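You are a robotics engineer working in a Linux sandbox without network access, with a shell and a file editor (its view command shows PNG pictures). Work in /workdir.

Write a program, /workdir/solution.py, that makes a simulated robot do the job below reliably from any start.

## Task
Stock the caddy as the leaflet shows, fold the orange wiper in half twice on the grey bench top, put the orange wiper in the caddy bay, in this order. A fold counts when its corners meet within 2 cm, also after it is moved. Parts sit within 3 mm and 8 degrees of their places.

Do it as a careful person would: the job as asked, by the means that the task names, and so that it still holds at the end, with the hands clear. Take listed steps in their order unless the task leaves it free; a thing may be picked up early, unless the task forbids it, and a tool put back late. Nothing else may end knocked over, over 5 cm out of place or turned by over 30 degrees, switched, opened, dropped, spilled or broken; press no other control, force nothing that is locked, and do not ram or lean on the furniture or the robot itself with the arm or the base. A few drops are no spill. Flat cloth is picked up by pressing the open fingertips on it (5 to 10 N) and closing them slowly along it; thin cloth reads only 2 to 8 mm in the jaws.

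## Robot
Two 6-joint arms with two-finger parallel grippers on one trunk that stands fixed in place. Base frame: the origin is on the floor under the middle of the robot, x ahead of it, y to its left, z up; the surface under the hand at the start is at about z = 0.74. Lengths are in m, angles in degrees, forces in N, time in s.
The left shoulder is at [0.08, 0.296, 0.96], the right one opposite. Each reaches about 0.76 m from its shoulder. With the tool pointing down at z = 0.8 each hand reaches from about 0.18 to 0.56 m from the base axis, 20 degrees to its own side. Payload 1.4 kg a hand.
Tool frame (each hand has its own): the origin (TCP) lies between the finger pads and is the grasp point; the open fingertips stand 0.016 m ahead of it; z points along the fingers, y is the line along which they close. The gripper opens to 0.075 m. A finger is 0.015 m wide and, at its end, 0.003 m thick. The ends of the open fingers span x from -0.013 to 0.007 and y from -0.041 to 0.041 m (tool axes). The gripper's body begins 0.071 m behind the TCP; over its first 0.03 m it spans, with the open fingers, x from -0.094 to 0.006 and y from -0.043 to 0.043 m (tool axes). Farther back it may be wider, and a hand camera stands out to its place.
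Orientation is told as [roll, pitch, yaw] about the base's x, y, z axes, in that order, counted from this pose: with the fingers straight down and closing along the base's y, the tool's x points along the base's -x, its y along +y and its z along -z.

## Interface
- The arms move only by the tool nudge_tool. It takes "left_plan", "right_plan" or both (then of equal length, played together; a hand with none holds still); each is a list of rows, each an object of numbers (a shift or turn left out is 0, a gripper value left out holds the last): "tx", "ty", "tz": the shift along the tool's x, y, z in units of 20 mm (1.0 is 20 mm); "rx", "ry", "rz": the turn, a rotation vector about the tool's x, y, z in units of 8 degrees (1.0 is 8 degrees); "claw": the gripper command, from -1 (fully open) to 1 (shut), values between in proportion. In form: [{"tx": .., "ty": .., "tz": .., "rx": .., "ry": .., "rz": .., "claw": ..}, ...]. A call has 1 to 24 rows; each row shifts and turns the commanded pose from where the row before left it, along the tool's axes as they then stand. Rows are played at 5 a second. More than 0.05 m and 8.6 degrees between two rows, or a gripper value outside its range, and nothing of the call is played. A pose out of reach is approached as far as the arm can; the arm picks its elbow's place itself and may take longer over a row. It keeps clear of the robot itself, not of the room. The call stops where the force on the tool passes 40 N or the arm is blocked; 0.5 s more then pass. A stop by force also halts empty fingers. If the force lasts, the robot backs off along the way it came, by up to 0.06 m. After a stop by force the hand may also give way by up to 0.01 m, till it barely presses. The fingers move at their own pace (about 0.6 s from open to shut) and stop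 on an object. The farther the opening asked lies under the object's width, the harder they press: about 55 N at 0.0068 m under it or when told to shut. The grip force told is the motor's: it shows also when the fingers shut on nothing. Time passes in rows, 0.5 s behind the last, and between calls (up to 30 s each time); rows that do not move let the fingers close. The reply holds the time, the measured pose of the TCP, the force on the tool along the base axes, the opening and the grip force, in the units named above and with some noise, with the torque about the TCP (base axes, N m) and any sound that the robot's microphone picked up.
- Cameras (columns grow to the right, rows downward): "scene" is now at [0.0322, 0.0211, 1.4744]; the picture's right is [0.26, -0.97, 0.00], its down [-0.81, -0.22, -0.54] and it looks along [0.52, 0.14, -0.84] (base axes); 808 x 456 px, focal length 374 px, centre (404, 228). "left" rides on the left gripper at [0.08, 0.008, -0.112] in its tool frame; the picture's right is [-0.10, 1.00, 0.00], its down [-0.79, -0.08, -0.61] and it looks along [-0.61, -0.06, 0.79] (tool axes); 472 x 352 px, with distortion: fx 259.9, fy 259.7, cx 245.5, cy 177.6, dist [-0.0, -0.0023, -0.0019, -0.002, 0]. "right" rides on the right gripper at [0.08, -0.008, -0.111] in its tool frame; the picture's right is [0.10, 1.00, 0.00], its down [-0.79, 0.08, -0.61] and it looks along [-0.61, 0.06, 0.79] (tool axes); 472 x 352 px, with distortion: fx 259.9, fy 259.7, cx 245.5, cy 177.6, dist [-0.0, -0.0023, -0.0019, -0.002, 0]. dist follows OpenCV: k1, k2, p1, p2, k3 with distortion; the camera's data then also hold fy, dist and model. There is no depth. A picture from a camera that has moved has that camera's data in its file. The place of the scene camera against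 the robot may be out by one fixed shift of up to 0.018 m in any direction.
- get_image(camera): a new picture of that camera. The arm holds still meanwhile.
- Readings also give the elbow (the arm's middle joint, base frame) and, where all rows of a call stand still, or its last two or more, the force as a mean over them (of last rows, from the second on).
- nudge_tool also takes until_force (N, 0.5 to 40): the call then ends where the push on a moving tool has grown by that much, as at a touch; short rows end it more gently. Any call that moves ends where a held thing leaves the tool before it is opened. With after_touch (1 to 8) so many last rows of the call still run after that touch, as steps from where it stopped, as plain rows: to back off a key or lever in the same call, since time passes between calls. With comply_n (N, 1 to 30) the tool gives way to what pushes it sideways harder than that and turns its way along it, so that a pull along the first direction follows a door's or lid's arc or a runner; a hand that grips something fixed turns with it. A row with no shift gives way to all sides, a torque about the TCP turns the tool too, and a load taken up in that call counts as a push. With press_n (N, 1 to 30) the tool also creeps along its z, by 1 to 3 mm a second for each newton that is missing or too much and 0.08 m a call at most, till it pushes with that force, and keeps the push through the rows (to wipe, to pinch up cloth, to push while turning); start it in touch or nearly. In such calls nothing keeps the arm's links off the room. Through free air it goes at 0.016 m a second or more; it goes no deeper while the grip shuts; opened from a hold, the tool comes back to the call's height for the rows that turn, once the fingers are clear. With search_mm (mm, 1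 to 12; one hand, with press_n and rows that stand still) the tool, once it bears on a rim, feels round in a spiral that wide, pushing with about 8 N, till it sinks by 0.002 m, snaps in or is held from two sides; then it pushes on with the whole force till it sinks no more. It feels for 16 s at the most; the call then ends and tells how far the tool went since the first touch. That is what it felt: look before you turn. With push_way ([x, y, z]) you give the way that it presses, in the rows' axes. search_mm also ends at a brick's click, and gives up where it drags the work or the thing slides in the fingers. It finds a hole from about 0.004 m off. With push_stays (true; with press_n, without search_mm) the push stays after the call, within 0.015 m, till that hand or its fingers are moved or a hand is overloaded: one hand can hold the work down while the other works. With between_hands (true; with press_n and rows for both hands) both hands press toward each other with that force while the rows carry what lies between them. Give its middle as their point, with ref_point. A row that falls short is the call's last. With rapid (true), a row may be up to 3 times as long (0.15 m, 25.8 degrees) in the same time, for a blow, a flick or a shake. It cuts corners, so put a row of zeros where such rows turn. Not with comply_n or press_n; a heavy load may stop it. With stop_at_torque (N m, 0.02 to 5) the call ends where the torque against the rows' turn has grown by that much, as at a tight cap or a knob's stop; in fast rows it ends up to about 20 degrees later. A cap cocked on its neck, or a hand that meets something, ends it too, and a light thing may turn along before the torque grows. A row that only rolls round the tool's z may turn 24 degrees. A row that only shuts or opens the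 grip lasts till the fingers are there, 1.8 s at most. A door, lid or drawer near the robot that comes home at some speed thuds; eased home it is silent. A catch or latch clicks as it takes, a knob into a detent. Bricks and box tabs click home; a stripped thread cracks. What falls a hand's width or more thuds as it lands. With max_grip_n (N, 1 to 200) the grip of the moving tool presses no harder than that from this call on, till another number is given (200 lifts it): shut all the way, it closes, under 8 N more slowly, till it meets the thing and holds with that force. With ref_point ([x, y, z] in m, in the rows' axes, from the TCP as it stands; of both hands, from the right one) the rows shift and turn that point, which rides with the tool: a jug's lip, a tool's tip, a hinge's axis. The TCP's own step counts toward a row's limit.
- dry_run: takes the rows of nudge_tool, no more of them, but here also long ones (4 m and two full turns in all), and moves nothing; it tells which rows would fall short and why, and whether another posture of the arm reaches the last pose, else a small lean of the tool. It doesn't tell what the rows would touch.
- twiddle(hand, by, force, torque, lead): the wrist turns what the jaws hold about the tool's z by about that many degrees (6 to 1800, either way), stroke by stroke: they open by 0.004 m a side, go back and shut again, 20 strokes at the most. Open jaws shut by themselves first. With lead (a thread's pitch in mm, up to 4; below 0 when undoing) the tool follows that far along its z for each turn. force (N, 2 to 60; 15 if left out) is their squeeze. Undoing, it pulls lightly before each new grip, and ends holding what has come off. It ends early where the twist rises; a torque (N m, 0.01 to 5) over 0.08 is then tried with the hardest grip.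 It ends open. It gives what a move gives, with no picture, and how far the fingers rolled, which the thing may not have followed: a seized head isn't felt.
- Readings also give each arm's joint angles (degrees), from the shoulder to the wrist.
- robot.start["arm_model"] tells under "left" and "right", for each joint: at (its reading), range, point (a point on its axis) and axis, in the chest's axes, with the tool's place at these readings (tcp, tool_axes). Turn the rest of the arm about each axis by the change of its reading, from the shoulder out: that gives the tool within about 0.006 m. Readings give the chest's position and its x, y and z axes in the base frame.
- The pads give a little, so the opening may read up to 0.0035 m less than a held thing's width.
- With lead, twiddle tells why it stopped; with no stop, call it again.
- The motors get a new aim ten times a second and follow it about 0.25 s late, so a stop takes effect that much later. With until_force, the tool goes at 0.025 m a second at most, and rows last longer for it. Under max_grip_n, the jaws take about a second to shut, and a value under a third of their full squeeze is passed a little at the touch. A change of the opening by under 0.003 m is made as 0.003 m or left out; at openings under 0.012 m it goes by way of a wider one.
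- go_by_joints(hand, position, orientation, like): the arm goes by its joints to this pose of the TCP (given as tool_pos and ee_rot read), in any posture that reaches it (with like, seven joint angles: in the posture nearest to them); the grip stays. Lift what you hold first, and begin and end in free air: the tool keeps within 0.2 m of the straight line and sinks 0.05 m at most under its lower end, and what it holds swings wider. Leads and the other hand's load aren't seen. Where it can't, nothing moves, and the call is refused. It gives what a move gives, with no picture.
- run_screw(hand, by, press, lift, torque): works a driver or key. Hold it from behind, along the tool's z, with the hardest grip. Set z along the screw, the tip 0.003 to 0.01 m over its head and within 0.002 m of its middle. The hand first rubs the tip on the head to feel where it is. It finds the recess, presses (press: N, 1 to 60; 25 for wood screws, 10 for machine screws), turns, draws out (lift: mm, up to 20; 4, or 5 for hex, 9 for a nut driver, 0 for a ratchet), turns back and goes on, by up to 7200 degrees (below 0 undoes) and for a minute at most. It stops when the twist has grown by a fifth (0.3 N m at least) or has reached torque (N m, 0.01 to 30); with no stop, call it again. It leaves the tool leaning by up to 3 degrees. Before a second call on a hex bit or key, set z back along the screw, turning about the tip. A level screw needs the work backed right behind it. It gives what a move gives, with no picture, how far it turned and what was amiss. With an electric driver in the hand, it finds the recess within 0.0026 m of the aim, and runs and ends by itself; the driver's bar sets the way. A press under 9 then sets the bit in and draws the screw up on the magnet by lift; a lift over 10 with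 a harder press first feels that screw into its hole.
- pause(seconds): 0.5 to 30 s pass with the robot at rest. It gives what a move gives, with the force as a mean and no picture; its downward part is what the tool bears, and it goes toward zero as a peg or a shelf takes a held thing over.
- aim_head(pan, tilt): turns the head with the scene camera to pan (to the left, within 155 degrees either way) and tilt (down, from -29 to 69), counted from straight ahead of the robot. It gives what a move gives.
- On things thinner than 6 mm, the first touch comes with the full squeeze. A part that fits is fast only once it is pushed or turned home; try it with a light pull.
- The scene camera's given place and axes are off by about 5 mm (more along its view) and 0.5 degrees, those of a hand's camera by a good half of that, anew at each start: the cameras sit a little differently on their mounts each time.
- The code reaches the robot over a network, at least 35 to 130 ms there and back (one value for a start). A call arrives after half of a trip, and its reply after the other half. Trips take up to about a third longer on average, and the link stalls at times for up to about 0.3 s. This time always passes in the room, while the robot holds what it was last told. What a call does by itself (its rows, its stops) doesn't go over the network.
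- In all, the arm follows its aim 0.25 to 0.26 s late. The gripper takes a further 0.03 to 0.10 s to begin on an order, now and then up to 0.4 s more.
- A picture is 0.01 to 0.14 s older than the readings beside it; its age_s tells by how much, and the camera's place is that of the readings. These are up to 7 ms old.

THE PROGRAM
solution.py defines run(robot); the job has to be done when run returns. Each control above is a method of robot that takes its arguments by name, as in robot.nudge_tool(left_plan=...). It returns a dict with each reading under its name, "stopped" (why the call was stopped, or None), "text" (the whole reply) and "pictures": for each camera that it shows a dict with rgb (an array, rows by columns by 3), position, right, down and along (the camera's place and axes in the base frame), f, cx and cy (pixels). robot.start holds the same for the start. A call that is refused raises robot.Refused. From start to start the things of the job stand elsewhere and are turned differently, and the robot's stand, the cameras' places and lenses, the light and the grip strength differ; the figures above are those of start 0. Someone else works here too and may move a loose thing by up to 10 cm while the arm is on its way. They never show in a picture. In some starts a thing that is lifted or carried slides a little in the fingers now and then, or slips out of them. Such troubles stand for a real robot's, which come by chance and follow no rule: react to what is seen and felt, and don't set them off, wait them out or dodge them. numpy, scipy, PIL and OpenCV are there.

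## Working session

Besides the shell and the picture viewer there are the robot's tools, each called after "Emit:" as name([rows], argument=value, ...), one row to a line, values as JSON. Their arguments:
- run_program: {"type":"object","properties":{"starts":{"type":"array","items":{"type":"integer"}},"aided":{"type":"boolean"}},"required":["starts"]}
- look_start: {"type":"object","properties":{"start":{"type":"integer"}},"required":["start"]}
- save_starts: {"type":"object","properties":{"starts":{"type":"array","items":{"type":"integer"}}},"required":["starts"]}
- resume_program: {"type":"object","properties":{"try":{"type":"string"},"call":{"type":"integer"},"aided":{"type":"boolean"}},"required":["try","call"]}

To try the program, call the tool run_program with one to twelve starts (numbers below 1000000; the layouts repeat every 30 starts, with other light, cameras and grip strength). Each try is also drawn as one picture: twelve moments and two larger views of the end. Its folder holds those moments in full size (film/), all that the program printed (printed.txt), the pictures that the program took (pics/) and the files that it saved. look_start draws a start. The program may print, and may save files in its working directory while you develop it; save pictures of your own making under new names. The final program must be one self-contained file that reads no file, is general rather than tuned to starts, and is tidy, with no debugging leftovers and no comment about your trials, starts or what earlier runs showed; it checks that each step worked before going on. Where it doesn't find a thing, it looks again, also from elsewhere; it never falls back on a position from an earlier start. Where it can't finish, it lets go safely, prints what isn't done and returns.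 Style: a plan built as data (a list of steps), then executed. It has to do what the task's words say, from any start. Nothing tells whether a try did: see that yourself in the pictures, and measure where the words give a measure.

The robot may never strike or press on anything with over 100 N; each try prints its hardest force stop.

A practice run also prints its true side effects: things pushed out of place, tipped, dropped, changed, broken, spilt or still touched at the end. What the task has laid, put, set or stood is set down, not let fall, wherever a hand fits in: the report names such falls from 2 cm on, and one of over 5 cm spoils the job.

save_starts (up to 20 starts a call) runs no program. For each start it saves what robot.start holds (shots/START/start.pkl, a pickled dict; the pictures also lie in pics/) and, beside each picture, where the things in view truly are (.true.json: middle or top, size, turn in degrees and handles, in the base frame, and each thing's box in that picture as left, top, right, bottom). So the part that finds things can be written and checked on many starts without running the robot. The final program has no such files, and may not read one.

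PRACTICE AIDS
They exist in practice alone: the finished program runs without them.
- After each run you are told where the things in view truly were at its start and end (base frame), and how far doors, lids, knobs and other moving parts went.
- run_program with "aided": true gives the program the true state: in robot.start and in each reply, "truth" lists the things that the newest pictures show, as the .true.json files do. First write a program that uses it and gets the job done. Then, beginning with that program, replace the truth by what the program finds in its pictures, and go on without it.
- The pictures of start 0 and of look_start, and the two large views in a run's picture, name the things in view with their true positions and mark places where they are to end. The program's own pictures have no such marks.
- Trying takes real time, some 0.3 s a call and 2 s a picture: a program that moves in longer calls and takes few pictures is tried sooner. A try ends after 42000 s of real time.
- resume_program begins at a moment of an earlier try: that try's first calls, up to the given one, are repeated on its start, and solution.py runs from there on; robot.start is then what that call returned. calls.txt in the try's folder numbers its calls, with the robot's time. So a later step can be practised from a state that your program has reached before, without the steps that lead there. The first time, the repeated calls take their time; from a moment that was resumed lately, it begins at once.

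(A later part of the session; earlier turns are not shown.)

View /workdir/view/v.png

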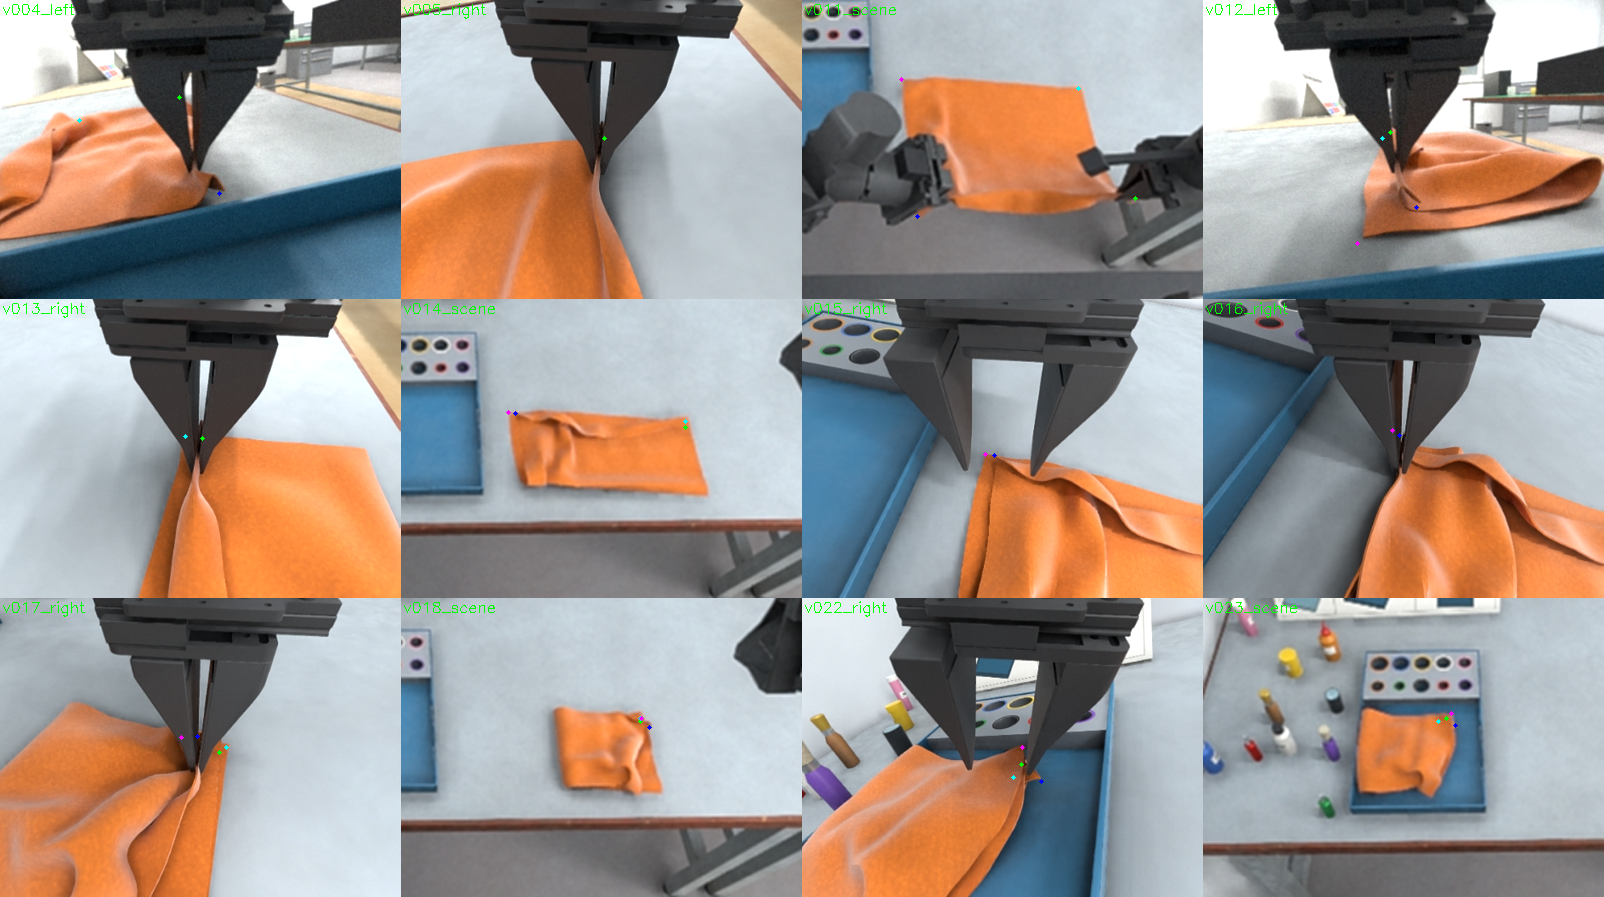

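```bash
cd /workdir/dev; python3 - <<'E'
p='src/66_folding.py'; s=open(p).read()
s=s.replace('''    def beside(self, corner):
        """The point of the edge at which it is gathered near a corner."""
        return self.corners[corner] + SIDE[corner] * CORNER_GAP * self.along
''','''    def beside(self, corner, plies):
        """The point of the edge at which so many plies are gathered near a corner."""
        return self.corners[corner] + SIDE[corner] * CORNER_GAP[plies] * self.along
''')
s=s.replace('''# An edge is gathered this far from the cloth's own corners, and this deep.
CORNER_GAP, GATHER_DEPTH = 0.045, 0.032''','''# An edge of one, two or four plies is gathered this far from the cloth's own corners, and this deep.
CORNER_GAP, GATHER_DEPTH = {1: 0.014, 2: 0.045, 4: 0.045}, {1: 0.028, 2: 0.032, 4: 0.032}''')
s=s.replace('''    opening = GATHER_DEPTH + 0.008
    return {hand: Pinch(at_height(hem.beside(corner) + (GATHER_DEPTH - opening / 2) * hem.inward,''','''    opening = GATHER_DEPTH[plies] + 0.008
    return {hand: Pinch(at_height(hem.beside(corner, plies) + (opening / 2 - 0.008) * hem.inward,''')
s=s.replace('''    for hand, point in zip(hands, map(hem.beside, hands.values())):
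        closer''','''    for hand, corner in hands.items():
        point = hem.beside(corner, plies) + SIDE[corner] * (0.045 - CORNER_GAP[plies]) * hem.along / 2
        closer''')
s=s.replace('near = (np.abs(along) < 0.03) & (np.abs(inward) < 0.02)','near = (np.abs(along) < 0.02) & (np.abs(inward) < 0.02)')
s=s.replace('goal.beside("right") + (GATHER_DEPTH - 0.013)','goal.beside("right", 2) + (GATHER_DEPTH[2] - 0.013)')
s=s.replace('[0.07 - CORNER_GAP, GATHER_DEPTH - 0.072, 0]','[0.07 - CORNER_GAP[4], GATHER_DEPTH[4] - 0.072, 0]')
s=s.replace('''    grips = {hand: np.array([near.along, near.inward]) @ (hold.pinch.at(0) - near.corners[hand]) for hand, hold in holds.items()}
''','''    reaches = {hand: (hold.pinch.at(0) - near.middle) @ near.along - SIDE[hand] * TAUT for hand, hold in holds.items()}
''')
s=s.replace('''    backs = {hand: np.array([0.255, hold.moved(motion).pinch.at(0)[1], WIPER_Z + 0.09]) for hand, hold in holds.items()}
''','''    backs = {hand: np.array([0.255, carry(motion, near.middle)[1] - reach, WIPER_Z + 0.09]) for hand, reach in reaches.items()}
''')
s=s.replace("smooth_hem(Outline(rig.look(\"scene\")), 0, 0.09, 0.011)","smooth_hem(Outline(rig.look(\"scene\")), 0, 0.07, 0.012)")
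s=s.replace('''    aims = {hand: far.corners[other(hand)] - along * far.along + (inward - 0.008) * far.inward for hand, (along, inward) in grips.items()}
''','''    aims = {hand: far.middle - reach * far.along + SHORT * far.inward for hand, reach in reaches.items()}
''')
s=s.replace("HALF_SIDE = WIPER_SIDE / 2\n","HALF_SIDE = WIPER_SIDE / 2\nTAUT, SHORT = 0.002, 0.013\n")
open(p,'w').write(s)
E
./B.sh c50t.py '1,1' 10 empty.py
```

```text
(no output)
```

Emit:
resume_program(try="105_start10", call=64, aided=true)

```text
start 10: the program ran to its end; ended at 144 s after 15 calls; force stops 0; side effects: none; picture: runs/109_start10/film.png
truly, at the start (base frame, m): oil bottle middle [0.657, 0.218, 0.784], turned -141.0 degrees; spirit bottle middle [0.432, 0.379, 0.778], turned 60.0 degrees; grease pot middle [0.621, 0.282, 0.764], turned 175.0 degrees; polish bottle middle [0.462, 0.266, 0.774], turned -141.0 degrees; brass brush middle [0.516, 0.292, 0.781], turned -58.0 degrees; go gauge middle [0.35, 0.187, 0.773], turned -100.0 degrees; loupe middle [0.541, 0.198, 0.761], turned 136.0 degrees; no-go gauge middle [0.447, 0.313, 0.773], turned -69.0 degrees; bristle brush middle [0.448, 0.192, 0.781], turned -62.0 degrees; orange wiper middle [0.545, -0.233, 0.762], its own corners [[0.55, -0.249, 0.741], [0.5, -0.331, 0.749], [0.569, -0.22, 0.741], [0.552, -0.126, 0.741]], 21% lying open; grey bench top top [0.648, -0.16, 0.74], turned -90.0 degrees; caddy bay top [0.448, 0.055, 0.744], turned -90.0 degrees; care caddy middle [0.498, 0.055, 0.752], turned -90.0 degrees
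truly, at the end (base frame, m): oil bottle middle [0.657, 0.218, 0.784], turned -141.0 degrees; spirit bottle middle [0.432, 0.379, 0.778], turned 60.0 degrees; grease pot middle [0.621, 0.282, 0.764], turned 175.0 degrees; polish bottle middle [0.462, 0.266, 0.774], turned -141.0 degrees; swab tube middle [0.716, 0.376, 0.78], turned 49.0 degrees; brass brush middle [0.516, 0.292, 0.781], turned -58.0 degrees; go gauge middle [0.35, 0.187, 0.773], turned -100.0 degrees; loupe middle [0.541, 0.198, 0.761], turned 136.0 degrees; no-go gauge middle [0.447, 0.313, 0.773], turned -69.0 degrees; bristle brush middle [0.448, 0.192, 0.781], turned -62.0 degrees; orange wiper middle [0.543, -0.216, 0.745], its own corners [[0.435, -0.069, 0.743], [0.408, -0.358, 0.741], [0.611, -0.344, 0.743], [0.587, -0.076, 0.744]], 70% lying open; grey bench top top [0.648, -0.16, 0.74], turned -90.0 degrees; caddy bay top [0.448, 0.055, 0.744], turned -90.0 degrees
```

```bash
cd /workdir/dev; ./L.sh 1 '# back|wiper (closed|back|down|# fold)|hem |strip|aims|closed \[|misfit|chosen|edge off'; python3 full.py 3 0.85 109:4,5,-4,-3,-2,-1
```

```text
== 109_start10
c2 hem 180 [0.004 0.002 0.003 0.009] 0.74
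c2 chosen 3.1 [(-94, 20, ([ 0.442, -0.086])), (-94, 0, ([ 0.4231, -0.3532]))]
c4 edge off -0.0034789441313857654 40
c5 edge off -0.006289240897786475 40
c11 wiper closed [[0.459, -0.07, 0.743], [0.414, -0.359, 0.741], [0.611, -0.344, 0.743], [0.587, -0.076, 0.744]] 0.68 0.767 
c12 closed [0.0022, 0.0]
c12 TROUBLE fold1 the fingers did not catch the wiper
c15 wiper # fold1 [[0.435, -0.069, 0.743], [0.408, -0.358, 0.741], [0.611, -0.344, 0.743], [0.587, -0.076, 0.744]] 0.7 0.767 
c15 strip errors (along, out) [([0.435, -0.069], [6.0, -152.0, -1.0]), ([0.408, -0.358], [-15.0, -203.0, -2.0])]
c15 misfit [0.2529 0.2737 0.1753 0.297 ] 0.0367 -0.0084 0.0093
c15 hem 180 [0.002 0.001 0.003 0.008] 0.72
c15 RESULT fold1 False
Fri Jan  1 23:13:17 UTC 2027
```

View /workdir/view/v.png

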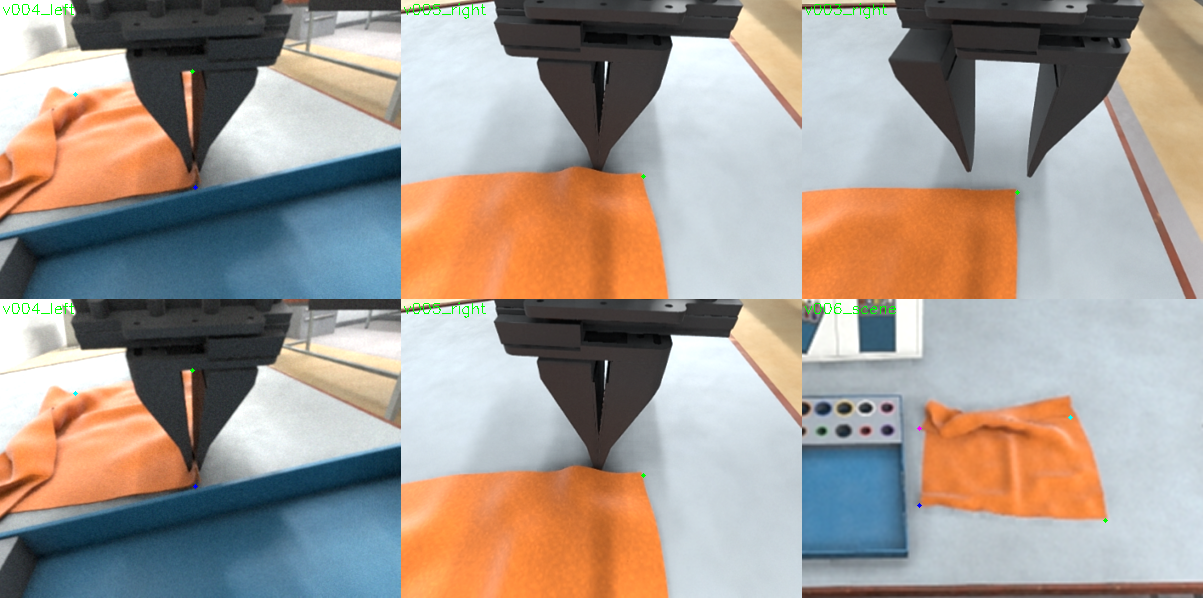

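```bash
cd /workdir/dev; python3 - <<'E'
p='src/66_folding.py'; s=open(p).read()
a=s.index('def edge_gathers'); b=s.index('def squaring')
s=s[:a]+'''def edge_gathers(hem, corner, plies):
    """Pinches that take all plies near a corner of an edge: one fingertip pins them, the other sweeps along the bench."""
    opening, inside = GATHER_DEPTH[plies] + 0.008, SIDE[corner] * hem.along
    place = at_height(hem.beside(corner, plies) + (opening / 2 - 0.008) * hem.inward, BENCH_Z + 0.0015)
    return [Pinch(place + extra * inside, hem.inward, opening, hem.inward * opening / 2, facing * inside, rise=plies * PLY - 0.0005, weight=4.0)
            for facing, extra in ((1, 0), (-1, 0.014 * (plies == 1)))]


'''+s[b:]
s=s.replace('''    pinches = edge_gathers(hem, dict(zip(SIDE, SIDE)), 1)
    return best_holds(room, {hand: [pinch] for hand, pinch in pinches.items()}, motions=[squaring(room, hem)])[1] < 40''','''    return best_holds(room, {hand: edge_gathers(hem, hand, 1) for hand in SIDE}, motions=[squaring(room, hem)])[1] < 40''')
a=s.index('    pinches = {hand: [pinch] for hand, pinch in edge_gathers'); b=s.index('def unroll')
s=s[:a]+'''    pinches = {hand: edge_gathers(hem, corner, plies) for hand, corner in hands.items()}
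    holds = choose_holds(room, pinches, None if "left" in hands else rig.arms["left"].balls, motions)
    hover_over(rig, room, holds, 0.04)
    for hand, corner in hands.items():
        closer = Outline(rig.look(hand), hem.beside(corner, plies))
        ways = np.array([hem.inward, SIDE[corner] * hem.along])
        offsets = (closer.points[closer.sure] - hem.corners[corner]) @ ways.T
        for way, (across, along) in zip(ways, (offsets.T, offsets.T[::-1])):
            near = (np.abs(across) < 0.02) & (along > 0.02) & (along < 0.065)
            dbg('edge off', np.median(across[near]), near.sum())  #dbg
            if near.sum() > 12:
                holds[hand] = holds[hand].moved(pose_of(np.median(across[near]) * way))
            elif way @ hem.inward > 0.5:
                raise Trouble("the wiper is not where it was")
    return close_on(rig, holds)


'''+s[b:]
open(p,'w').write(s)
E
./B.sh c50t.py '1,1' 10 empty.py
```

```text
(no output)
```

Emit:
resume_program(try="105_start10", call=64, aided=true)

```text
start 10: the program ran to its end; ended at 164 s after 25 calls; force stops 0; side effects: none; picture: runs/110_start10/film.png
truly, at the start (base frame, m): oil bottle middle [0.657, 0.218, 0.784], turned -141.0 degrees; spirit bottle middle [0.432, 0.379, 0.778], turned 60.0 degrees; grease pot middle [0.621, 0.282, 0.764], turned 175.0 degrees; polish bottle middle [0.462, 0.266, 0.774], turned -141.0 degrees; brass brush middle [0.516, 0.292, 0.781], turned -58.0 degrees; go gauge middle [0.35, 0.187, 0.773], turned -100.0 degrees; loupe middle [0.541, 0.198, 0.761], turned 136.0 degrees; no-go gauge middle [0.447, 0.313, 0.773], turned -69.0 degrees; bristle brush middle [0.448, 0.192, 0.781], turned -62.0 degrees; orange wiper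 middle [0.545, -0.233, 0.762], its own corners [[0.55, -0.249, 0.741], [0.5, -0.331, 0.749], [0.569, -0.22, 0.741], [0.552, -0.126, 0.741]], 21% lying open; grey bench top top [0.648, -0.16, 0.74], turned -90.0 degrees; caddy bay top [0.448, 0.055, 0.744], turned -90.0 degrees; care caddy middle [0.498, 0.055, 0.752], turned -90.0 degrees
truly, at the end (base frame, m): oil bottle middle [0.657, 0.218, 0.784], turned -141.0 degrees; spirit bottle middle [0.432, 0.379, 0.778], turned 60.0 degrees; grease pot middle [0.621, 0.282, 0.764], turned 175.0 degrees; polish bottle middle [0.462, 0.266, 0.774], turned -141.0 degrees; swab tube middle [0.716, 0.376, 0.78], turned 49.0 degrees; brass brush middle [0.516, 0.292, 0.781], turned -58.0 degrees; go gauge middle [0.35, 0.187, 0.773], turned -100.0 degrees; loupe middle [0.541, 0.198, 0.761], turned 136.0 degrees; no-go gauge middle [0.447, 0.313, 0.773], turned -69.0 degrees; bristle brush middle [0.448, 0.192, 0.781], turned -62.0 degrees; orange wiper middle [0.425, -0.209, 0.743], its own corners [[0.454, -0.053, 0.746], [0.515, -0.343, 0.744], [0.518, -0.341, 0.741], [0.469, -0.053, 0.741]], 50% lying open; grey bench top top [0.648, -0.16, 0.74], turned -90.0 degrees; caddy bay top [0.448, 0.055, 0.744], turned -90.0 degrees
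```

```bash
cd /workdir/dev; ./L.sh 1 '# back|wiper (closed|back|down|# fold)|hem |strip|aims|closed \[|misfit|chosen|edge off'; python3 full.py 3 0.85 110:4,5,-4,-3,-2,-1
```

```text
== 110_start10
c2 hem 180 [0.004 0.002 0.003 0.009] 0.74
c2 chosen 3.3 [(-94, 20, ([ 0.442, -0.086])), (-94, 0, ([ 0.4241, -0.3392]))]
c4 edge off -0.004316257594157425 45
c4 edge off 0.0016880682882357615 45
c5 edge off -0.008056569827373114 45
c5 edge off 0.004116612472252198 26
c13 wiper closed [[0.465, -0.069, 0.741], [0.452, -0.365, 0.754], [0.611, -0.344, 0.743], [0.593, -0.077, 0.744]] 0.58 0.769 
c14 closed [0.0018, 0.0015]
c18 hem 0 [0.001 0.002 0.002 0.011] 0.66
c18 # back {'left': ([ 0.5156, -0.3433, 0.742 ]), 'right': ([ 0.4599, -0.0581, 0.742 ])} {'left': ([ 0.2579, -0.1008, 0.8344]), 'right': ([ 0.2604, -0.3479, 0.8341])}
c18 wiper back [[0.259, -0.091, 0.82], [0.26, -0.37, 0.839], [0.517, -0.341, 0.741], [0.466, -0.055, 0.741]] 0.79 0.855 
c19 aims {'left': ([ 0.4491, -0.0708, 0.742 ]), 'right': ([ 0.4974, -0.3182, 0.742 ])} {'left': ([ 0.4528, -0.0728, 0.7535]), 'right': ([ 0.5006, -0.3264, 0.7517])}
c21 wiper down [[0.455, -0.058, 0.748], [0.5, -0.35, 0.756], [0.518, -0.341, 0.741], [0.469, -0.055, 0.741]] 0.5 0.767 
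c25 wiper # fold1 [[0.454, -0.053, 0.746], [0.515, -0.343, 0.744], [0.518, -0.341, 0.741], [0.469, -0.053, 0.741]] 0.5 0.766 
c25 strip errors (along, out) [([0.454, -0.053], [-3.0, 15.0, 5.0]), ([0.515, -0.343], [1.0, 3.0, 3.0])]
c25 misfit [0.1437 0.2951 0.1446 0.2892] 0.0053 -0.0182 0.0037
c25 RESULT fold1 True
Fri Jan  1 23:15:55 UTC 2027
```

View /workdir/view/v.png

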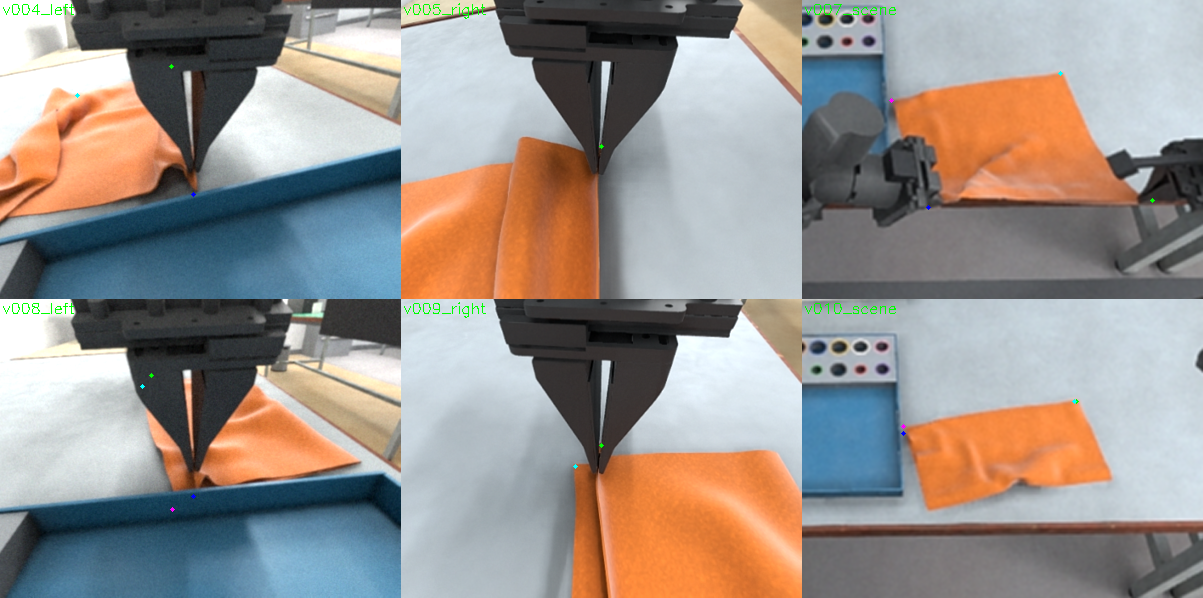

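```bash
cd /workdir/dev; cat > c51t.py <<'E'
def run(robot):
    rig,caddy=dev_setup(robot,park=False); room=dev_room(caddy); rig.look('scene'); room=dev_room(caddy)
    for depth in ARGS:
        GATHER_DEPTH[1]=depth
        rig.look('scene'); c=W('start'); o=Outline(rig.look('scene')); near=smooth_hem(o,180,0.03,0.03)
        if near is None: dbg('no hem'); return
        try:
            holds=gather_edge(rig,room,near,dict(zip(SIDE,SIDE)),1,[squaring(room,near)])
            rig.look('scene'); d=W('lifted')
            for h,t in tips(rig).items():
                k=np.linalg.norm(d-t,axis=1).argmin(); dbg('RESULT',depth,h,'corner-tip',np.round(1e3*(d[k]-t)),'tip-was',np.round(1e3*(t-c[k])))
            lead_wiper(rig,room,{h:[t+[-0.02,0,0],at_height(t+[-0.03,0,0],WIPER_Z+0.008)] for h,t in tips(rig).items()},{h:x.axes for h,x in holds.items()})
            unroll(rig,SIDE,level(180)); park(rig,room)
        except Trouble as e:
            dbg('TROUBLE',depth,e); let_go(rig,room)
E
./B.sh c51t.py '(0.02,0.016,0.024,0.02,0.013,0.024,0.016,0.02)' 10 empty.py
```

```text
(no output)
```

Emit:
resume_program(try="105_start10", call=64, aided=true)

```text
start 10: the program ran to its end; ended at 338 s after 162 calls; force stops 0; side effects: none; picture: runs/111_start10/film.png
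truly, at the start (base frame, m): oil bottle middle [0.657, 0.218, 0.784], turned -141.0 degrees; spirit bottle middle [0.432, 0.379, 0.778], turned 60.0 degrees; grease pot middle [0.621, 0.282, 0.764], turned 175.0 degrees; polish bottle middle [0.462, 0.266, 0.774], turned -141.0 degrees; brass brush middle [0.516, 0.292, 0.781], turned -58.0 degrees; go gauge middle [0.35, 0.187, 0.773], turned -100.0 degrees; loupe middle [0.541, 0.198, 0.761], turned 136.0 degrees; no-go gauge middle [0.447, 0.313, 0.773], turned -69.0 degrees; bristle brush middle [0.448, 0.192, 0.781], turned -62.0 degrees; orange wiper middle [0.545, -0.233, 0.762], its own corners [[0.55, -0.249, 0.741], [0.5, -0.331, 0.749], [0.569, -0.22, 0.741], [0.552, -0.126, 0.741]], 21% lying open; grey bench top top [0.648, -0.16, 0.74], turned -90.0 degrees; caddy bay top [0.448, 0.055, 0.744], turned -90.0 degrees; care caddy middle [0.498, 0.055, 0.752], turned -90.0 degrees
truly, at the end (base frame, m): oil bottle middle [0.657, 0.218, 0.784], turned -141.0 degrees; spirit bottle middle [0.432, 0.379, 0.778], turned 60.0 degrees; grease pot middle [0.621, 0.282, 0.764], turned 175.0 degrees; polish bottle middle [0.462, 0.266, 0.774], turned -141.0 degrees; swab tube middle [0.716, 0.376, 0.78], turned 49.0 degrees; brass brush middle [0.516, 0.292, 0.781], turned -58.0 degrees; go gauge middle [0.35, 0.187, 0.773], turned -100.0 degrees; loupe middle [0.541, 0.198, 0.761], turned 136.0 degrees; no-go gauge middle [0.447, 0.313, 0.773], turned -69.0 degrees; bristle brush middle [0.448, 0.192, 0.781], turned -62.0 degrees; orange wiper middle [0.463, -0.217, 0.742], its own corners [[0.315, -0.087, 0.745], [0.337, -0.375, 0.744], [0.544, -0.351, 0.744], [0.516, -0.075, 0.75]], 83% lying open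; grey bench top top [0.648, -0.16, 0.74], turned -90.0 degrees; caddy bay top [0.448, 0.055, 0.744], turned -90.0 degrees
```

```bash
cd /workdir/dev; ./L.sh 1 'closed \[0|no hem|wiper start'
```

```text
== 111_start10
c2 wiper start [[0.432, -0.067, 0.742], [0.406, -0.36, 0.749], [0.611, -0.344, 0.743], [0.595, -0.078, 0.743]] 0.72 0.767 
c14 closed [0.0018, 0.0015]
c15 RESULT 0.02 left corner-tip [ 2. 12. 10.] tip-was [ 23. -22. 21.]
c15 RESULT 0.02 right corner-tip [ -5. -14. 13.] tip-was [35. 20. 20.]
c22 wiper start [[0.42, -0.079, 0.75], [0.401, -0.359, 0.741], [0.606, -0.344, 0.743], [0.568, -0.078, 0.745]] 0.7 0.767 
c35 closed [0.0022, 0.0]
c35 TROUBLE 0.016 the fingers did not catch the wiper
c38 wiper start [[0.415, -0.081, 0.751], [0.408, -0.362, 0.741], [0.606, -0.344, 0.743], [0.562, -0.079, 0.745]] 0.69 0.768 
c51 closed [0.002, 0.0018]
c52 RESULT 0.024 left corner-tip [ 1. 16. 21.] tip-was [ 22. -16. 17.]
c52 RESULT 0.024 right corner-tip [ -4. -22. 11.] tip-was [38. 22. 25.]
c59 wiper start [[0.393, -0.084, 0.755], [0.393, -0.364, 0.746], [0.593, -0.344, 0.743], [0.539, -0.08, 0.745]] 0.7 0.768 
c72 closed [0.0022, 0.0015]
c73 RESULT 0.02 left corner-tip [ 1. 13. 0.] tip-was [ 22. -16. 13.]
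c73 RESULT 0.02 right corner-tip [ -3. -23. 11.] tip-was [34. 18. 19.]
c80 wiper start [[0.372, -0.089, 0.742], [0.39, -0.374, 0.746], [0.591, -0.342, 0.743], [0.523, -0.085, 0.745]] 0.72 0.771 
c93 closed [0.002, 0.0018]
c94 RESULT 0.013 left corner-tip [-2. 17. -6.] tip-was [ 26. -18. 21.]
c94 RESULT 0.013 right corner-tip [ -0. -21. 2.] tip-was [24. 19. 27.]
c101 wiper start [[0.355, -0.089, 0.742], [0.373, -0.373, 0.747], [0.577, -0.341, 0.743], [0.507, -0.094, 0.745]] 0.74 0.772 
c113 closed [0.0022, 0.0015]
c114 RESULT 0.024 left corner-tip [-2. 18. -1.] tip-was [ 35. -10. 23.]
c114 RESULT 0.024 right corner-tip [ -1. -19. 14.] tip-was [34. 23. 19.]
c121 wiper start [[0.341, -0.086, 0.746], [0.367, -0.372, 0.745], [0.575, -0.341, 0.744], [0.513, -0.086, 0.754]] 0.77 0.78 
c134 closed [0.0022, 0.0018]
c135 RESULT 0.016 left corner-tip [-1. 16. 1.] tip-was [ 32. -10. 17.]
c135 RESULT 0.016 right corner-tip [ -2. -17. 15.] tip-was [26. 20. 21.]
c142 wiper start [[0.331, -0.084, 0.746], [0.345, -0.371, 0.746], [0.554, -0.35, 0.744], [0.53, -0.077, 0.75]] 0.82 0.762 
c155 closed [0.0022, 0.0018]
c156 RESULT 0.02 left corner-tip [ 1. 14. 1.] tip-was [ 27. -13. 23.]
c156 RESULT 0.02 right corner-tip [ -3. -16. 16.] tip-was [42. 19. 31.]
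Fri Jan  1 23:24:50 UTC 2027
```

```bash
cd /workdir/dev; ./L.sh 1 'chosen' | grep chosen; ls ../runs/111_start10/v*.pkl | xargs -n1 basename | tr '\n' ' ' | sed 's/.pkl//g' | cut -c1-400; cat > zz.py <<'E'
import sys,glob,numpy as np,cv2
from lib import *
# zz.py cols scale RUN cam maxopening : crops round the fingertips
cols=int(sys.argv[1]); S=float(sys.argv[2]); ims=[]
for R in sys.argv[3].split(','):
  for cam in sys.argv[4].split(','):
    for f in sorted(glob.glob(f'../runs/{R}*/v*_{cam}.pkl')):
        v=load_view(f)
        if v.opening>float(sys.argv[5]): continue
        m=v.project(tip_of(v.tool)); im=cv2.getRectSubPix(v.rgb,(130,110),tuple(map(float,m)))[::-1,::-1]
        im=cv2.resize(np.ascontiguousarray(im),None,fx=S,fy=S,interpolation=cv2.INTER_CUBIC); im=np.clip(im*1.2,0,255).astype(np.uint8)[...,::-1].copy(); cv2.putText(im,f.split('/')[-1][:-4],(2,14),0,0.5,(0,255,0)); ims.append(im)
while len(ims)%cols: ims.append(ims[0]*0)
cv2.imwrite('../view/v.png',np.vstack([np.hstack(ims[i:i+cols]) for i in range(0,len(ims),cols)]))
E
python3 zz.py 8 1.5 111 left,right 0.01
```

```text
c3 chosen 3.3 [(-94, 20, ([ 0.4378, -0.0858])), (-94, 0, ([ 0.4201, -0.3384]))]
c23 chosen 3.4 [(-95, 20, ([ 0.4313, -0.1035])), (-95, 0, ([ 0.4108, -0.335 ]))]
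c39 chosen 3.3 [(-92, 25, ([ 0.4319, -0.1088])), (-92, 0, ([ 0.4239, -0.339 ]))]
c60 chosen 2.8 [(-91, 20, ([ 0.4091, -0.1103])), (-91, 0, ([ 0.4056, -0.3405]))]
c81 chosen 2.1 [(-86, 10, ([ 0.3764, -0.1047])), (-86, 0, ([ 0.3945, -0.3486]))]
c102 chosen 2.3 [(-85, 15, ([ 0.3638, -0.1011])), (-85, 0, ([ 0.3847, -0.3485]))]
c122 chosen 2.2 [(-84, 15, ([ 0.3486, -0.1007])), (-84, 0, ([ 0.3728, -0.349 ]))]
c143 chosen 2.3 [(-87, 15, ([ 0.3446, -0.101 ])), (-87, 0, ([ 0.3564, -0.3489]))]
v000_scene v001_scene v002_scene v003_left v004_right v005_left v006_right v007_scene v008_left v009_right v010_scene v011_scene v012_left v013_right v014_left v015_right v016_scene v017_scene v018_left v019_right v020_left v021_right v022_scene v023_left v024_right v025_scene v026_scene v027_left v028_right v029_left v030_right v031_scene v032_left v033_right v034_scene v035_scene v036_left v037_
```

View /workdir/view/v.png

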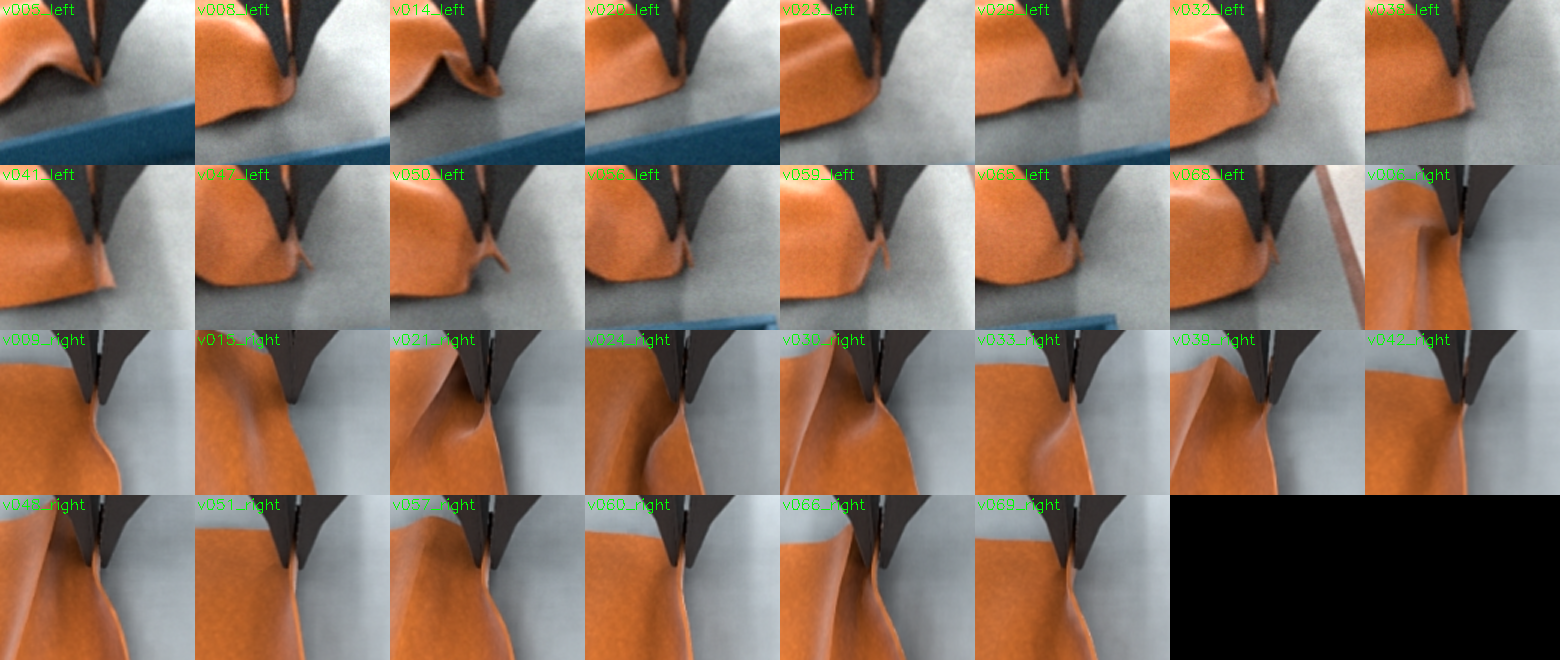

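```bash
cd /workdir/dev; cp src/66_folding.py old_66g.py; python3 - <<'E'
p='src/66_folding.py'; s=open(p).read()
s=s.replace("{1: 0.028, 2: 0.032, 4: 0.032}","{1: 0.022, 2: 0.032, 4: 0.032}")
a=s.index('def squaring'); b=s.index('def lies_halved')
s=s[:a]+'''def hem_holds(room, hem, motions=(), most_lean=55):
    """Holds for both hands on the near hem of open cloth, or None."""
    if hem is None or min(corner[0] for corner in hem.corners.values()) < room.front + 0.008:
        return None
    holds, cost = best_holds(room, {hand: [replace(pinch, most_lean=most_lean) for pinch in edge_gathers(hem, hand, 1)] for hand in SIDE},
                             motions=motions)
    return holds if cost < 40 else None


def squaring(room, hem):
    """The motion that takes the near hem to the middle of its way to the working place."""
    return taking(hem.corners["left"], -90 - heading_of(hem.along), working_corner(room) + [0.1, 0, 0])


def lies_flat(room, outline):
    """Whether the cloth lies open and square, where upright hands can take its near hem."""
    near = near_hem(outline)
    return bool(outline.area > 0.88 * WIPER_SIDE**2 and smooth_hem(outline, 0, 0.07, 0.014) and hem_holds(room, near, most_lean=0)
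                and abs(near.along[0]) < 0.2)


'''+s[b:]
a=s.index('def gather_edge'); b=s.index('def unroll')
s=s[:a]+'''def edge_offset(outline, corner, inward, along):
    """How far inward of where it is expected an edge lies that runs from a corner; None where it does not show."""
    across, run = ((outline.points[outline.sure] - corner) @ way for way in (inward, along))
    near = (np.abs(across) < 0.02) & (run > 0.015) & (run < 0.065)
    dbg('edge off', np.median(across[near]), near.sum())  #dbg
    return np.median(across[near]) if near.sum() > 12 else None


def gather_edge(rig, room, hem, holds, corners):
    """Take holds near corners of an edge, where a look from close by shows it."""
    hover_over(rig, room, holds, 0.04)
    for hand, corner in corners.items():
        closer, inside = Outline(rig.look(hand), holds[hand].pinch.place), SIDE[corner] * hem.along
        across, along = (edge_offset(closer, hem.corners[corner], *ways) for ways in permutations((hem.inward, inside)))
        if across is None:
            raise Trouble("the wiper is not where it was")
        holds = {**holds, hand: holds[hand].moved(pose_of(across * hem.inward + (along or 0) * inside))}
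    return close_on(rig, holds)


def gather_end(rig, room, end, corner, plies):
    """Take an end of the folded cloth with the right hand."""
    holds = choose_holds(room, {"right": edge_gathers(end, corner, plies)}, rig.arms["left"].balls)
    return gather_edge(rig, room, end, holds, {"right": corner})["right"]


'''+s[b:]
a=s.index('def fold_first'); b=s.index('def stow_wiper')
s=s[:a]+'''def take_near_hem(rig, room, near, holds):
    """Gather the near hem; tells the holds and how far right of its middle they keep it taut."""
    holds = gather_edge(rig, room, near, holds, dict(zip(SIDE, SIDE)))
    return holds, {hand: (hold.pinch.at(0) - near.middle) @ near.along - SIDE[hand] * TAUT for hand, hold in holds.items()}


def draw_back(rig, room, near, holds):
    """Hang the cloth from its near hem and lay it out toward the robot, at the working place."""
    holds, reaches = take_near_hem(rig, room, near, holds)
    ends = {hand: working_corner(room) + [0.012, -HALF_SIDE - reach, 0.008] for hand, reach in reaches.items()}
    draw_along(rig, room, ends, {hand: hold.moved(squaring(room, near)).axes for hand, hold in holds.items()}, level(180), 0.27, 0.01)
    unroll(rig, SIDE, level(180))


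def far_hem_now(outline, before):
    """The far hem after the cloth was drawn toward the robot, from its right corner and as much as shows of it."""
    for corner in outline.corners:
        way = corner.ways[(corner.ways @ before.along).argmax()]
        if way @ before.along > 0.95 and corner.ways.sum(0) @ before.inward > 0.7 and corner.blunt < 0.008:
            run, across = ((outline.points[outline.sure] - corner.point) @ each for each in (way, np.cross(UP, way)))
            shown = outline.points[outline.sure][(run > 0.01) & (run < 0.27) & (np.abs(across) < 0.012)]
            middle, way, _ = line_through(shown[np.argsort(shown @ way)])
            start = middle + (corner.point - middle) @ way * way
            return Hem({"left": start, "right": start + way * np.linalg.norm(np.subtract(*before.corners.values()))})
    raise Trouble("the far hem is not seen")


def flip(rig, room, way, aims, axes, goal, corners):
    """Lead held cloth over a way toward aims, find the goal edge from close by, and let the cloth fall onto it."""
    starts = tips(rig, aims)
    tracks = {hand: np.array([at_height(starts[hand] + share * (aim - starts[hand]), aim[2] + up) for share, up in way]) for hand, aim in aims.items()}
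    lead_wiper(rig, room, {hand: track[:-2] for hand, track in tracks.items()}, axes, step=0.02, rest=2)
    for hand, corner in corners.items():
        closer = Outline(rig.look(hand), aims[hand])
        tracks[hand] += (edge_offset(closer, goal.corners[corner], goal.inward, SIDE[corner] * goal.along) or 0) * goal.inward
    lead_wiper(rig, room, {hand: track[-2:] for hand, track in tracks.items()}, {hand: rig.arms[hand].pose[:3, :3] for hand in aims}, step=0.02)
    rig.settle({hand: at_tip(track[-1], rig.arms[hand].pose[:3, :3]) for hand, track in tracks.items()}, within=0.003, tries=1)
    dbg('aims', {hand: track[-1] for hand, track in tracks.items()}, tips(rig, aims))  #dbg
    unroll(rig, aims, -goal.inward)


def fold_first(rig, room, outline, attempt):
    """Take the near hem, draw the cloth back until its far hem is in reach, and bring the near one over."""
    near = near_hem(outline)
    holds, reaches = take_near_hem(rig, room, near, hem_holds(room, near, most_lean=0))
    axes = {hand: hold.axes for hand, hold in holds.items()}
    middle = np.array([0.255, near.middle[1], WIPER_Z + 0.09])
    lead_wiper(rig, room, {hand: line(tip + 0.03 * UP, middle + reaches[hand] * near.along, 4) for hand, tip in tips(rig).items()}, axes)
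    far = far_hem_now(Outline(rig.look("scene")), smooth_hem(outline, 0, 0.07, 0.014))
    dbg('# back', far.corners, tips(rig)); W('back')  #dbg
    aims = {hand: far.middle - reach * far.along + SHORT * far.inward for hand, reach in reaches.items()}
    flip(rig, room, FIRST_FLIP, aims, axes, far, {hand: other(hand) for hand in SIDE})


def fold_second(rig, room, outline, attempt):
    """Bring the doubled cloth's left end over onto its right one, low and with its edge curled up."""
    end, goal = Hem.toward(outline, 90), Hem.toward(outline, -90)
    hold = gather_end(rig, room, end, "left", 2)
    reach = (hold.pinch.at(0) - end.corners["left"]) @ end.along
    aim = goal.corners["right"] - reach * goal.along + (GATHER_DEPTH[2] - 0.013) * goal.inward
    flip(rig, room, SECOND_FLIP, {"right": aim}, {"right": hold.axes}, goal, {"right": "right"})


'''+s[b:]
s=s.replace('''gather_edge(rig, room, end, {"right": "right"}, 4)["right"]''','''gather_end(rig, room, end, "right", 4)''')
open(p,'w').write(s)
p='src/62_handling.py'; s=open(p).read()
s=s.replace("    weight: float = 7.0\n","    weight: float = 7.0\n    most_lean: int = 55\n").replace("for lean in range(-20, 56, 5)","for lean in range(-20, pinch.most_lean + 1, 5)")
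open(p,'w').write(s)
p='src/64_spreading.py'; s=open(p).read()
s=s.replace('''    hem = hem_to_smooth(room, outline)
    if outline.middle''','''    near, hem = near_hem(outline), hem_to_smooth(room, outline)
    holds = near and outline.area > 0.5 * WIPER_SIDE**2 and hem_holds(room, near, [squaring(room, near)])
    if outline.middle''')
s=s.replace('''    elif hem and attempt % 8 != 4:''','''    elif holds and attempt % 4 != 3:
        draw_back(rig, room, near, holds)
    elif hem and attempt % 8 != 4:''')
open(p,'w').write(s)
E
sed -i 's/lies_open/lies_flat/' c50t.py c49.py; sed -i 's/if holding<index: return/if holding<index and name!="spread": return/' c50t.py; ./B.sh c50t.py '0,3' 10 empty.py
```

```text
(no output)
```

Emit:
resume_program(try="105_start10", call=64, aided=true)

```text
start 10: the program ran to its end; ended at 238 s after 65 calls; force stops 0; side effects: none; picture: runs/112_start10/film.png
truly, at the start (base frame, m): oil bottle middle [0.657, 0.218, 0.784], turned -141.0 degrees; spirit bottle middle [0.432, 0.379, 0.778], turned 60.0 degrees; grease pot middle [0.621, 0.282, 0.764], turned 175.0 degrees; polish bottle middle [0.462, 0.266, 0.774], turned -141.0 degrees; brass brush middle [0.516, 0.292, 0.781], turned -58.0 degrees; go gauge middle [0.35, 0.187, 0.773], turned -100.0 degrees; loupe middle [0.541, 0.198, 0.761], turned 136.0 degrees; no-go gauge middle [0.447, 0.313, 0.773], turned -69.0 degrees; bristle brush middle [0.448, 0.192, 0.781], turned -62.0 degrees; orange wiper middle [0.545, -0.233, 0.762], its own corners [[0.55, -0.249, 0.741], [0.5, -0.331, 0.749], [0.569, -0.22, 0.741], [0.552, -0.126, 0.741]], 21% lying open; grey bench top top [0.648, -0.16, 0.74], turned -90.0 degrees; caddy bay top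 [0.448, 0.055, 0.744], turned -90.0 degrees; care caddy middle [0.498, 0.055, 0.752], turned -90.0 degrees
truly, at the end (base frame, m): oil bottle middle [0.657, 0.218, 0.784], turned -141.0 degrees; spirit bottle middle [0.432, 0.379, 0.778], turned 60.0 degrees; grease pot middle [0.621, 0.282, 0.764], turned 175.0 degrees; polish bottle middle [0.462, 0.266, 0.774], turned -141.0 degrees; swab tube middle [0.716, 0.376, 0.78], turned 49.0 degrees; brass brush middle [0.516, 0.292, 0.781], turned -58.0 degrees; go gauge middle [0.35, 0.187, 0.773], turned -100.0 degrees; loupe middle [0.541, 0.198, 0.761], turned 136.0 degrees; no-go gauge middle [0.447, 0.313, 0.773], turned -69.0 degrees; bristle brush middle [0.448, 0.192, 0.781], turned -62.0 degrees; orange wiper middle [0.566, -0.206, 0.744], its own corners [[0.609, -0.07, 0.743], [0.604, -0.335, 0.743], [0.472, -0.339, 0.741], [0.452, -0.063, 0.745]], 71% lying open; grey bench top top [0.648, -0.16, 0.74], turned -90.0 degrees; caddy bay top [0.448, 0.055, 0.744], turned -90.0 degrees
```

```bash
cd /workdir/dev; ./L.sh 1 '# back|wiper (closed|back|down|# )|hem [01]|strip|aims|closed \[0|misfit|chosen|edge off'; python3 - <<'E'
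import glob,os
fs=sorted(glob.glob('../runs/112*/v*.pkl')); print([f.split('/')[-1][1:-4] for f in fs])
E
```

```text
== 112_start10
c2 wiper # start [[0.432, -0.067, 0.742], [0.406, -0.36, 0.749], [0.611, -0.344, 0.743], [0.595, -0.078, 0.743]] 0.72 0.767 
c2 hem 180 [0.004 0.002 0.003 0.009] 0.74
c4 edge off -0.004062064339909162 51
c4 edge off 0.0008173013376194759 51
c5 edge off -0.0077879417347607146 51
c5 edge off 0.00401891786306833 29
c13 wiper closed [[0.456, -0.071, 0.741], [0.433, -0.36, 0.751], [0.612, -0.344, 0.743], [0.586, -0.077, 0.744]] 0.64 0.767 
c14 closed [0.0018, 0.0015]
c19 wiper down [[0.339, -0.082, 0.748], [0.341, -0.372, 0.756], [0.623, -0.356, 0.741], [0.605, -0.068, 0.741]] 0.94 0.76 
c23 wiper # spread [[0.339, -0.081, 0.741], [0.326, -0.372, 0.746], [0.623, -0.356, 0.741], [0.604, -0.068, 0.741]] 0.97 0.756 
c23 hem 180 [0.011 0.001 0.002 0.011] 0.99
c23 hem 0 [0.003 0.002 0.002 0.012] 0.99
c23 RESULT spread False
c23 hem 180 [0.011 0.001 0.002 0.011] 0.99
c25 edge off -0.011155787186517038 45
c25 edge off -0.01183852670483936 52
c26 edge off -0.004124000131256014 50
c26 edge off 0.006149731174669848 33
c34 wiper closed [[0.352, -0.083, 0.752], [0.356, -0.368, 0.755], [0.623, -0.356, 0.741], [0.604, -0.068, 0.741]] 0.91 0.757 
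c35 closed [0.002, 0.0015]
c40 wiper down [[0.345, -0.075, 0.759], [0.343, -0.359, 0.762], [0.617, -0.344, 0.741], [0.574, -0.056, 0.741]] 0.88 0.766 
c44 wiper # spread [[0.334, -0.073, 0.741], [0.321, -0.36, 0.741], [0.617, -0.344, 0.741], [0.574, -0.056, 0.741]] 0.91 0.767 
c44 hem 180 [0.005 0.002 0.003 0.021] 0.93
c44 hem 0 [0.001 0.002 0.002 0.014] 0.93
c44 RESULT spread False
c44 hem 180 [0.005 0.002 0.003 0.021] 0.93
c44 chosen 7.8 [(-2, 15, ([ 0.342 , -0.1145])), (-2, -5, ([ 0.3361, -0.3334]))]
c47 chosen 7.7 [(-2, 10, ([ 0.3387, -0.1119])), (-2, -10, ([ 0.3334, -0.3285]))]
c56 wiper closed [[0.33, -0.103, 0.741], [0.326, -0.334, 0.741], [0.615, -0.346, 0.741], [0.574, -0.056, 0.741]] 0.87 0.762 
c57 closed [0.002, 0.0022]
c65 wiper # spread [[0.609, -0.07, 0.743], [0.604, -0.335, 0.743], [0.472, -0.339, 0.741], [0.452, -0.063, 0.745]] 0.71 0.773 
c65 hem 180 [0.002 0. 0.005 0.025] 0.73
c65 RESULT spread False
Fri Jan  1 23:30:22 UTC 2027
['000_scene', '001_scene', '002_left', '003_right', '004_left', '005_right', '006_scene', '007_left', '008_right', '009_scene', '010_left', '011_right', '012_left', '013_right', '014_scene', '015_left', '016_right', '017_scene', '018_left', '019_right', '020_left', '021_right', '022_scene', '023_scene']
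```

```bash
cd /workdir/dev; python3 full.py 3 0.85 112:6,7,9,14,17,23
```

```text
(no output)
```

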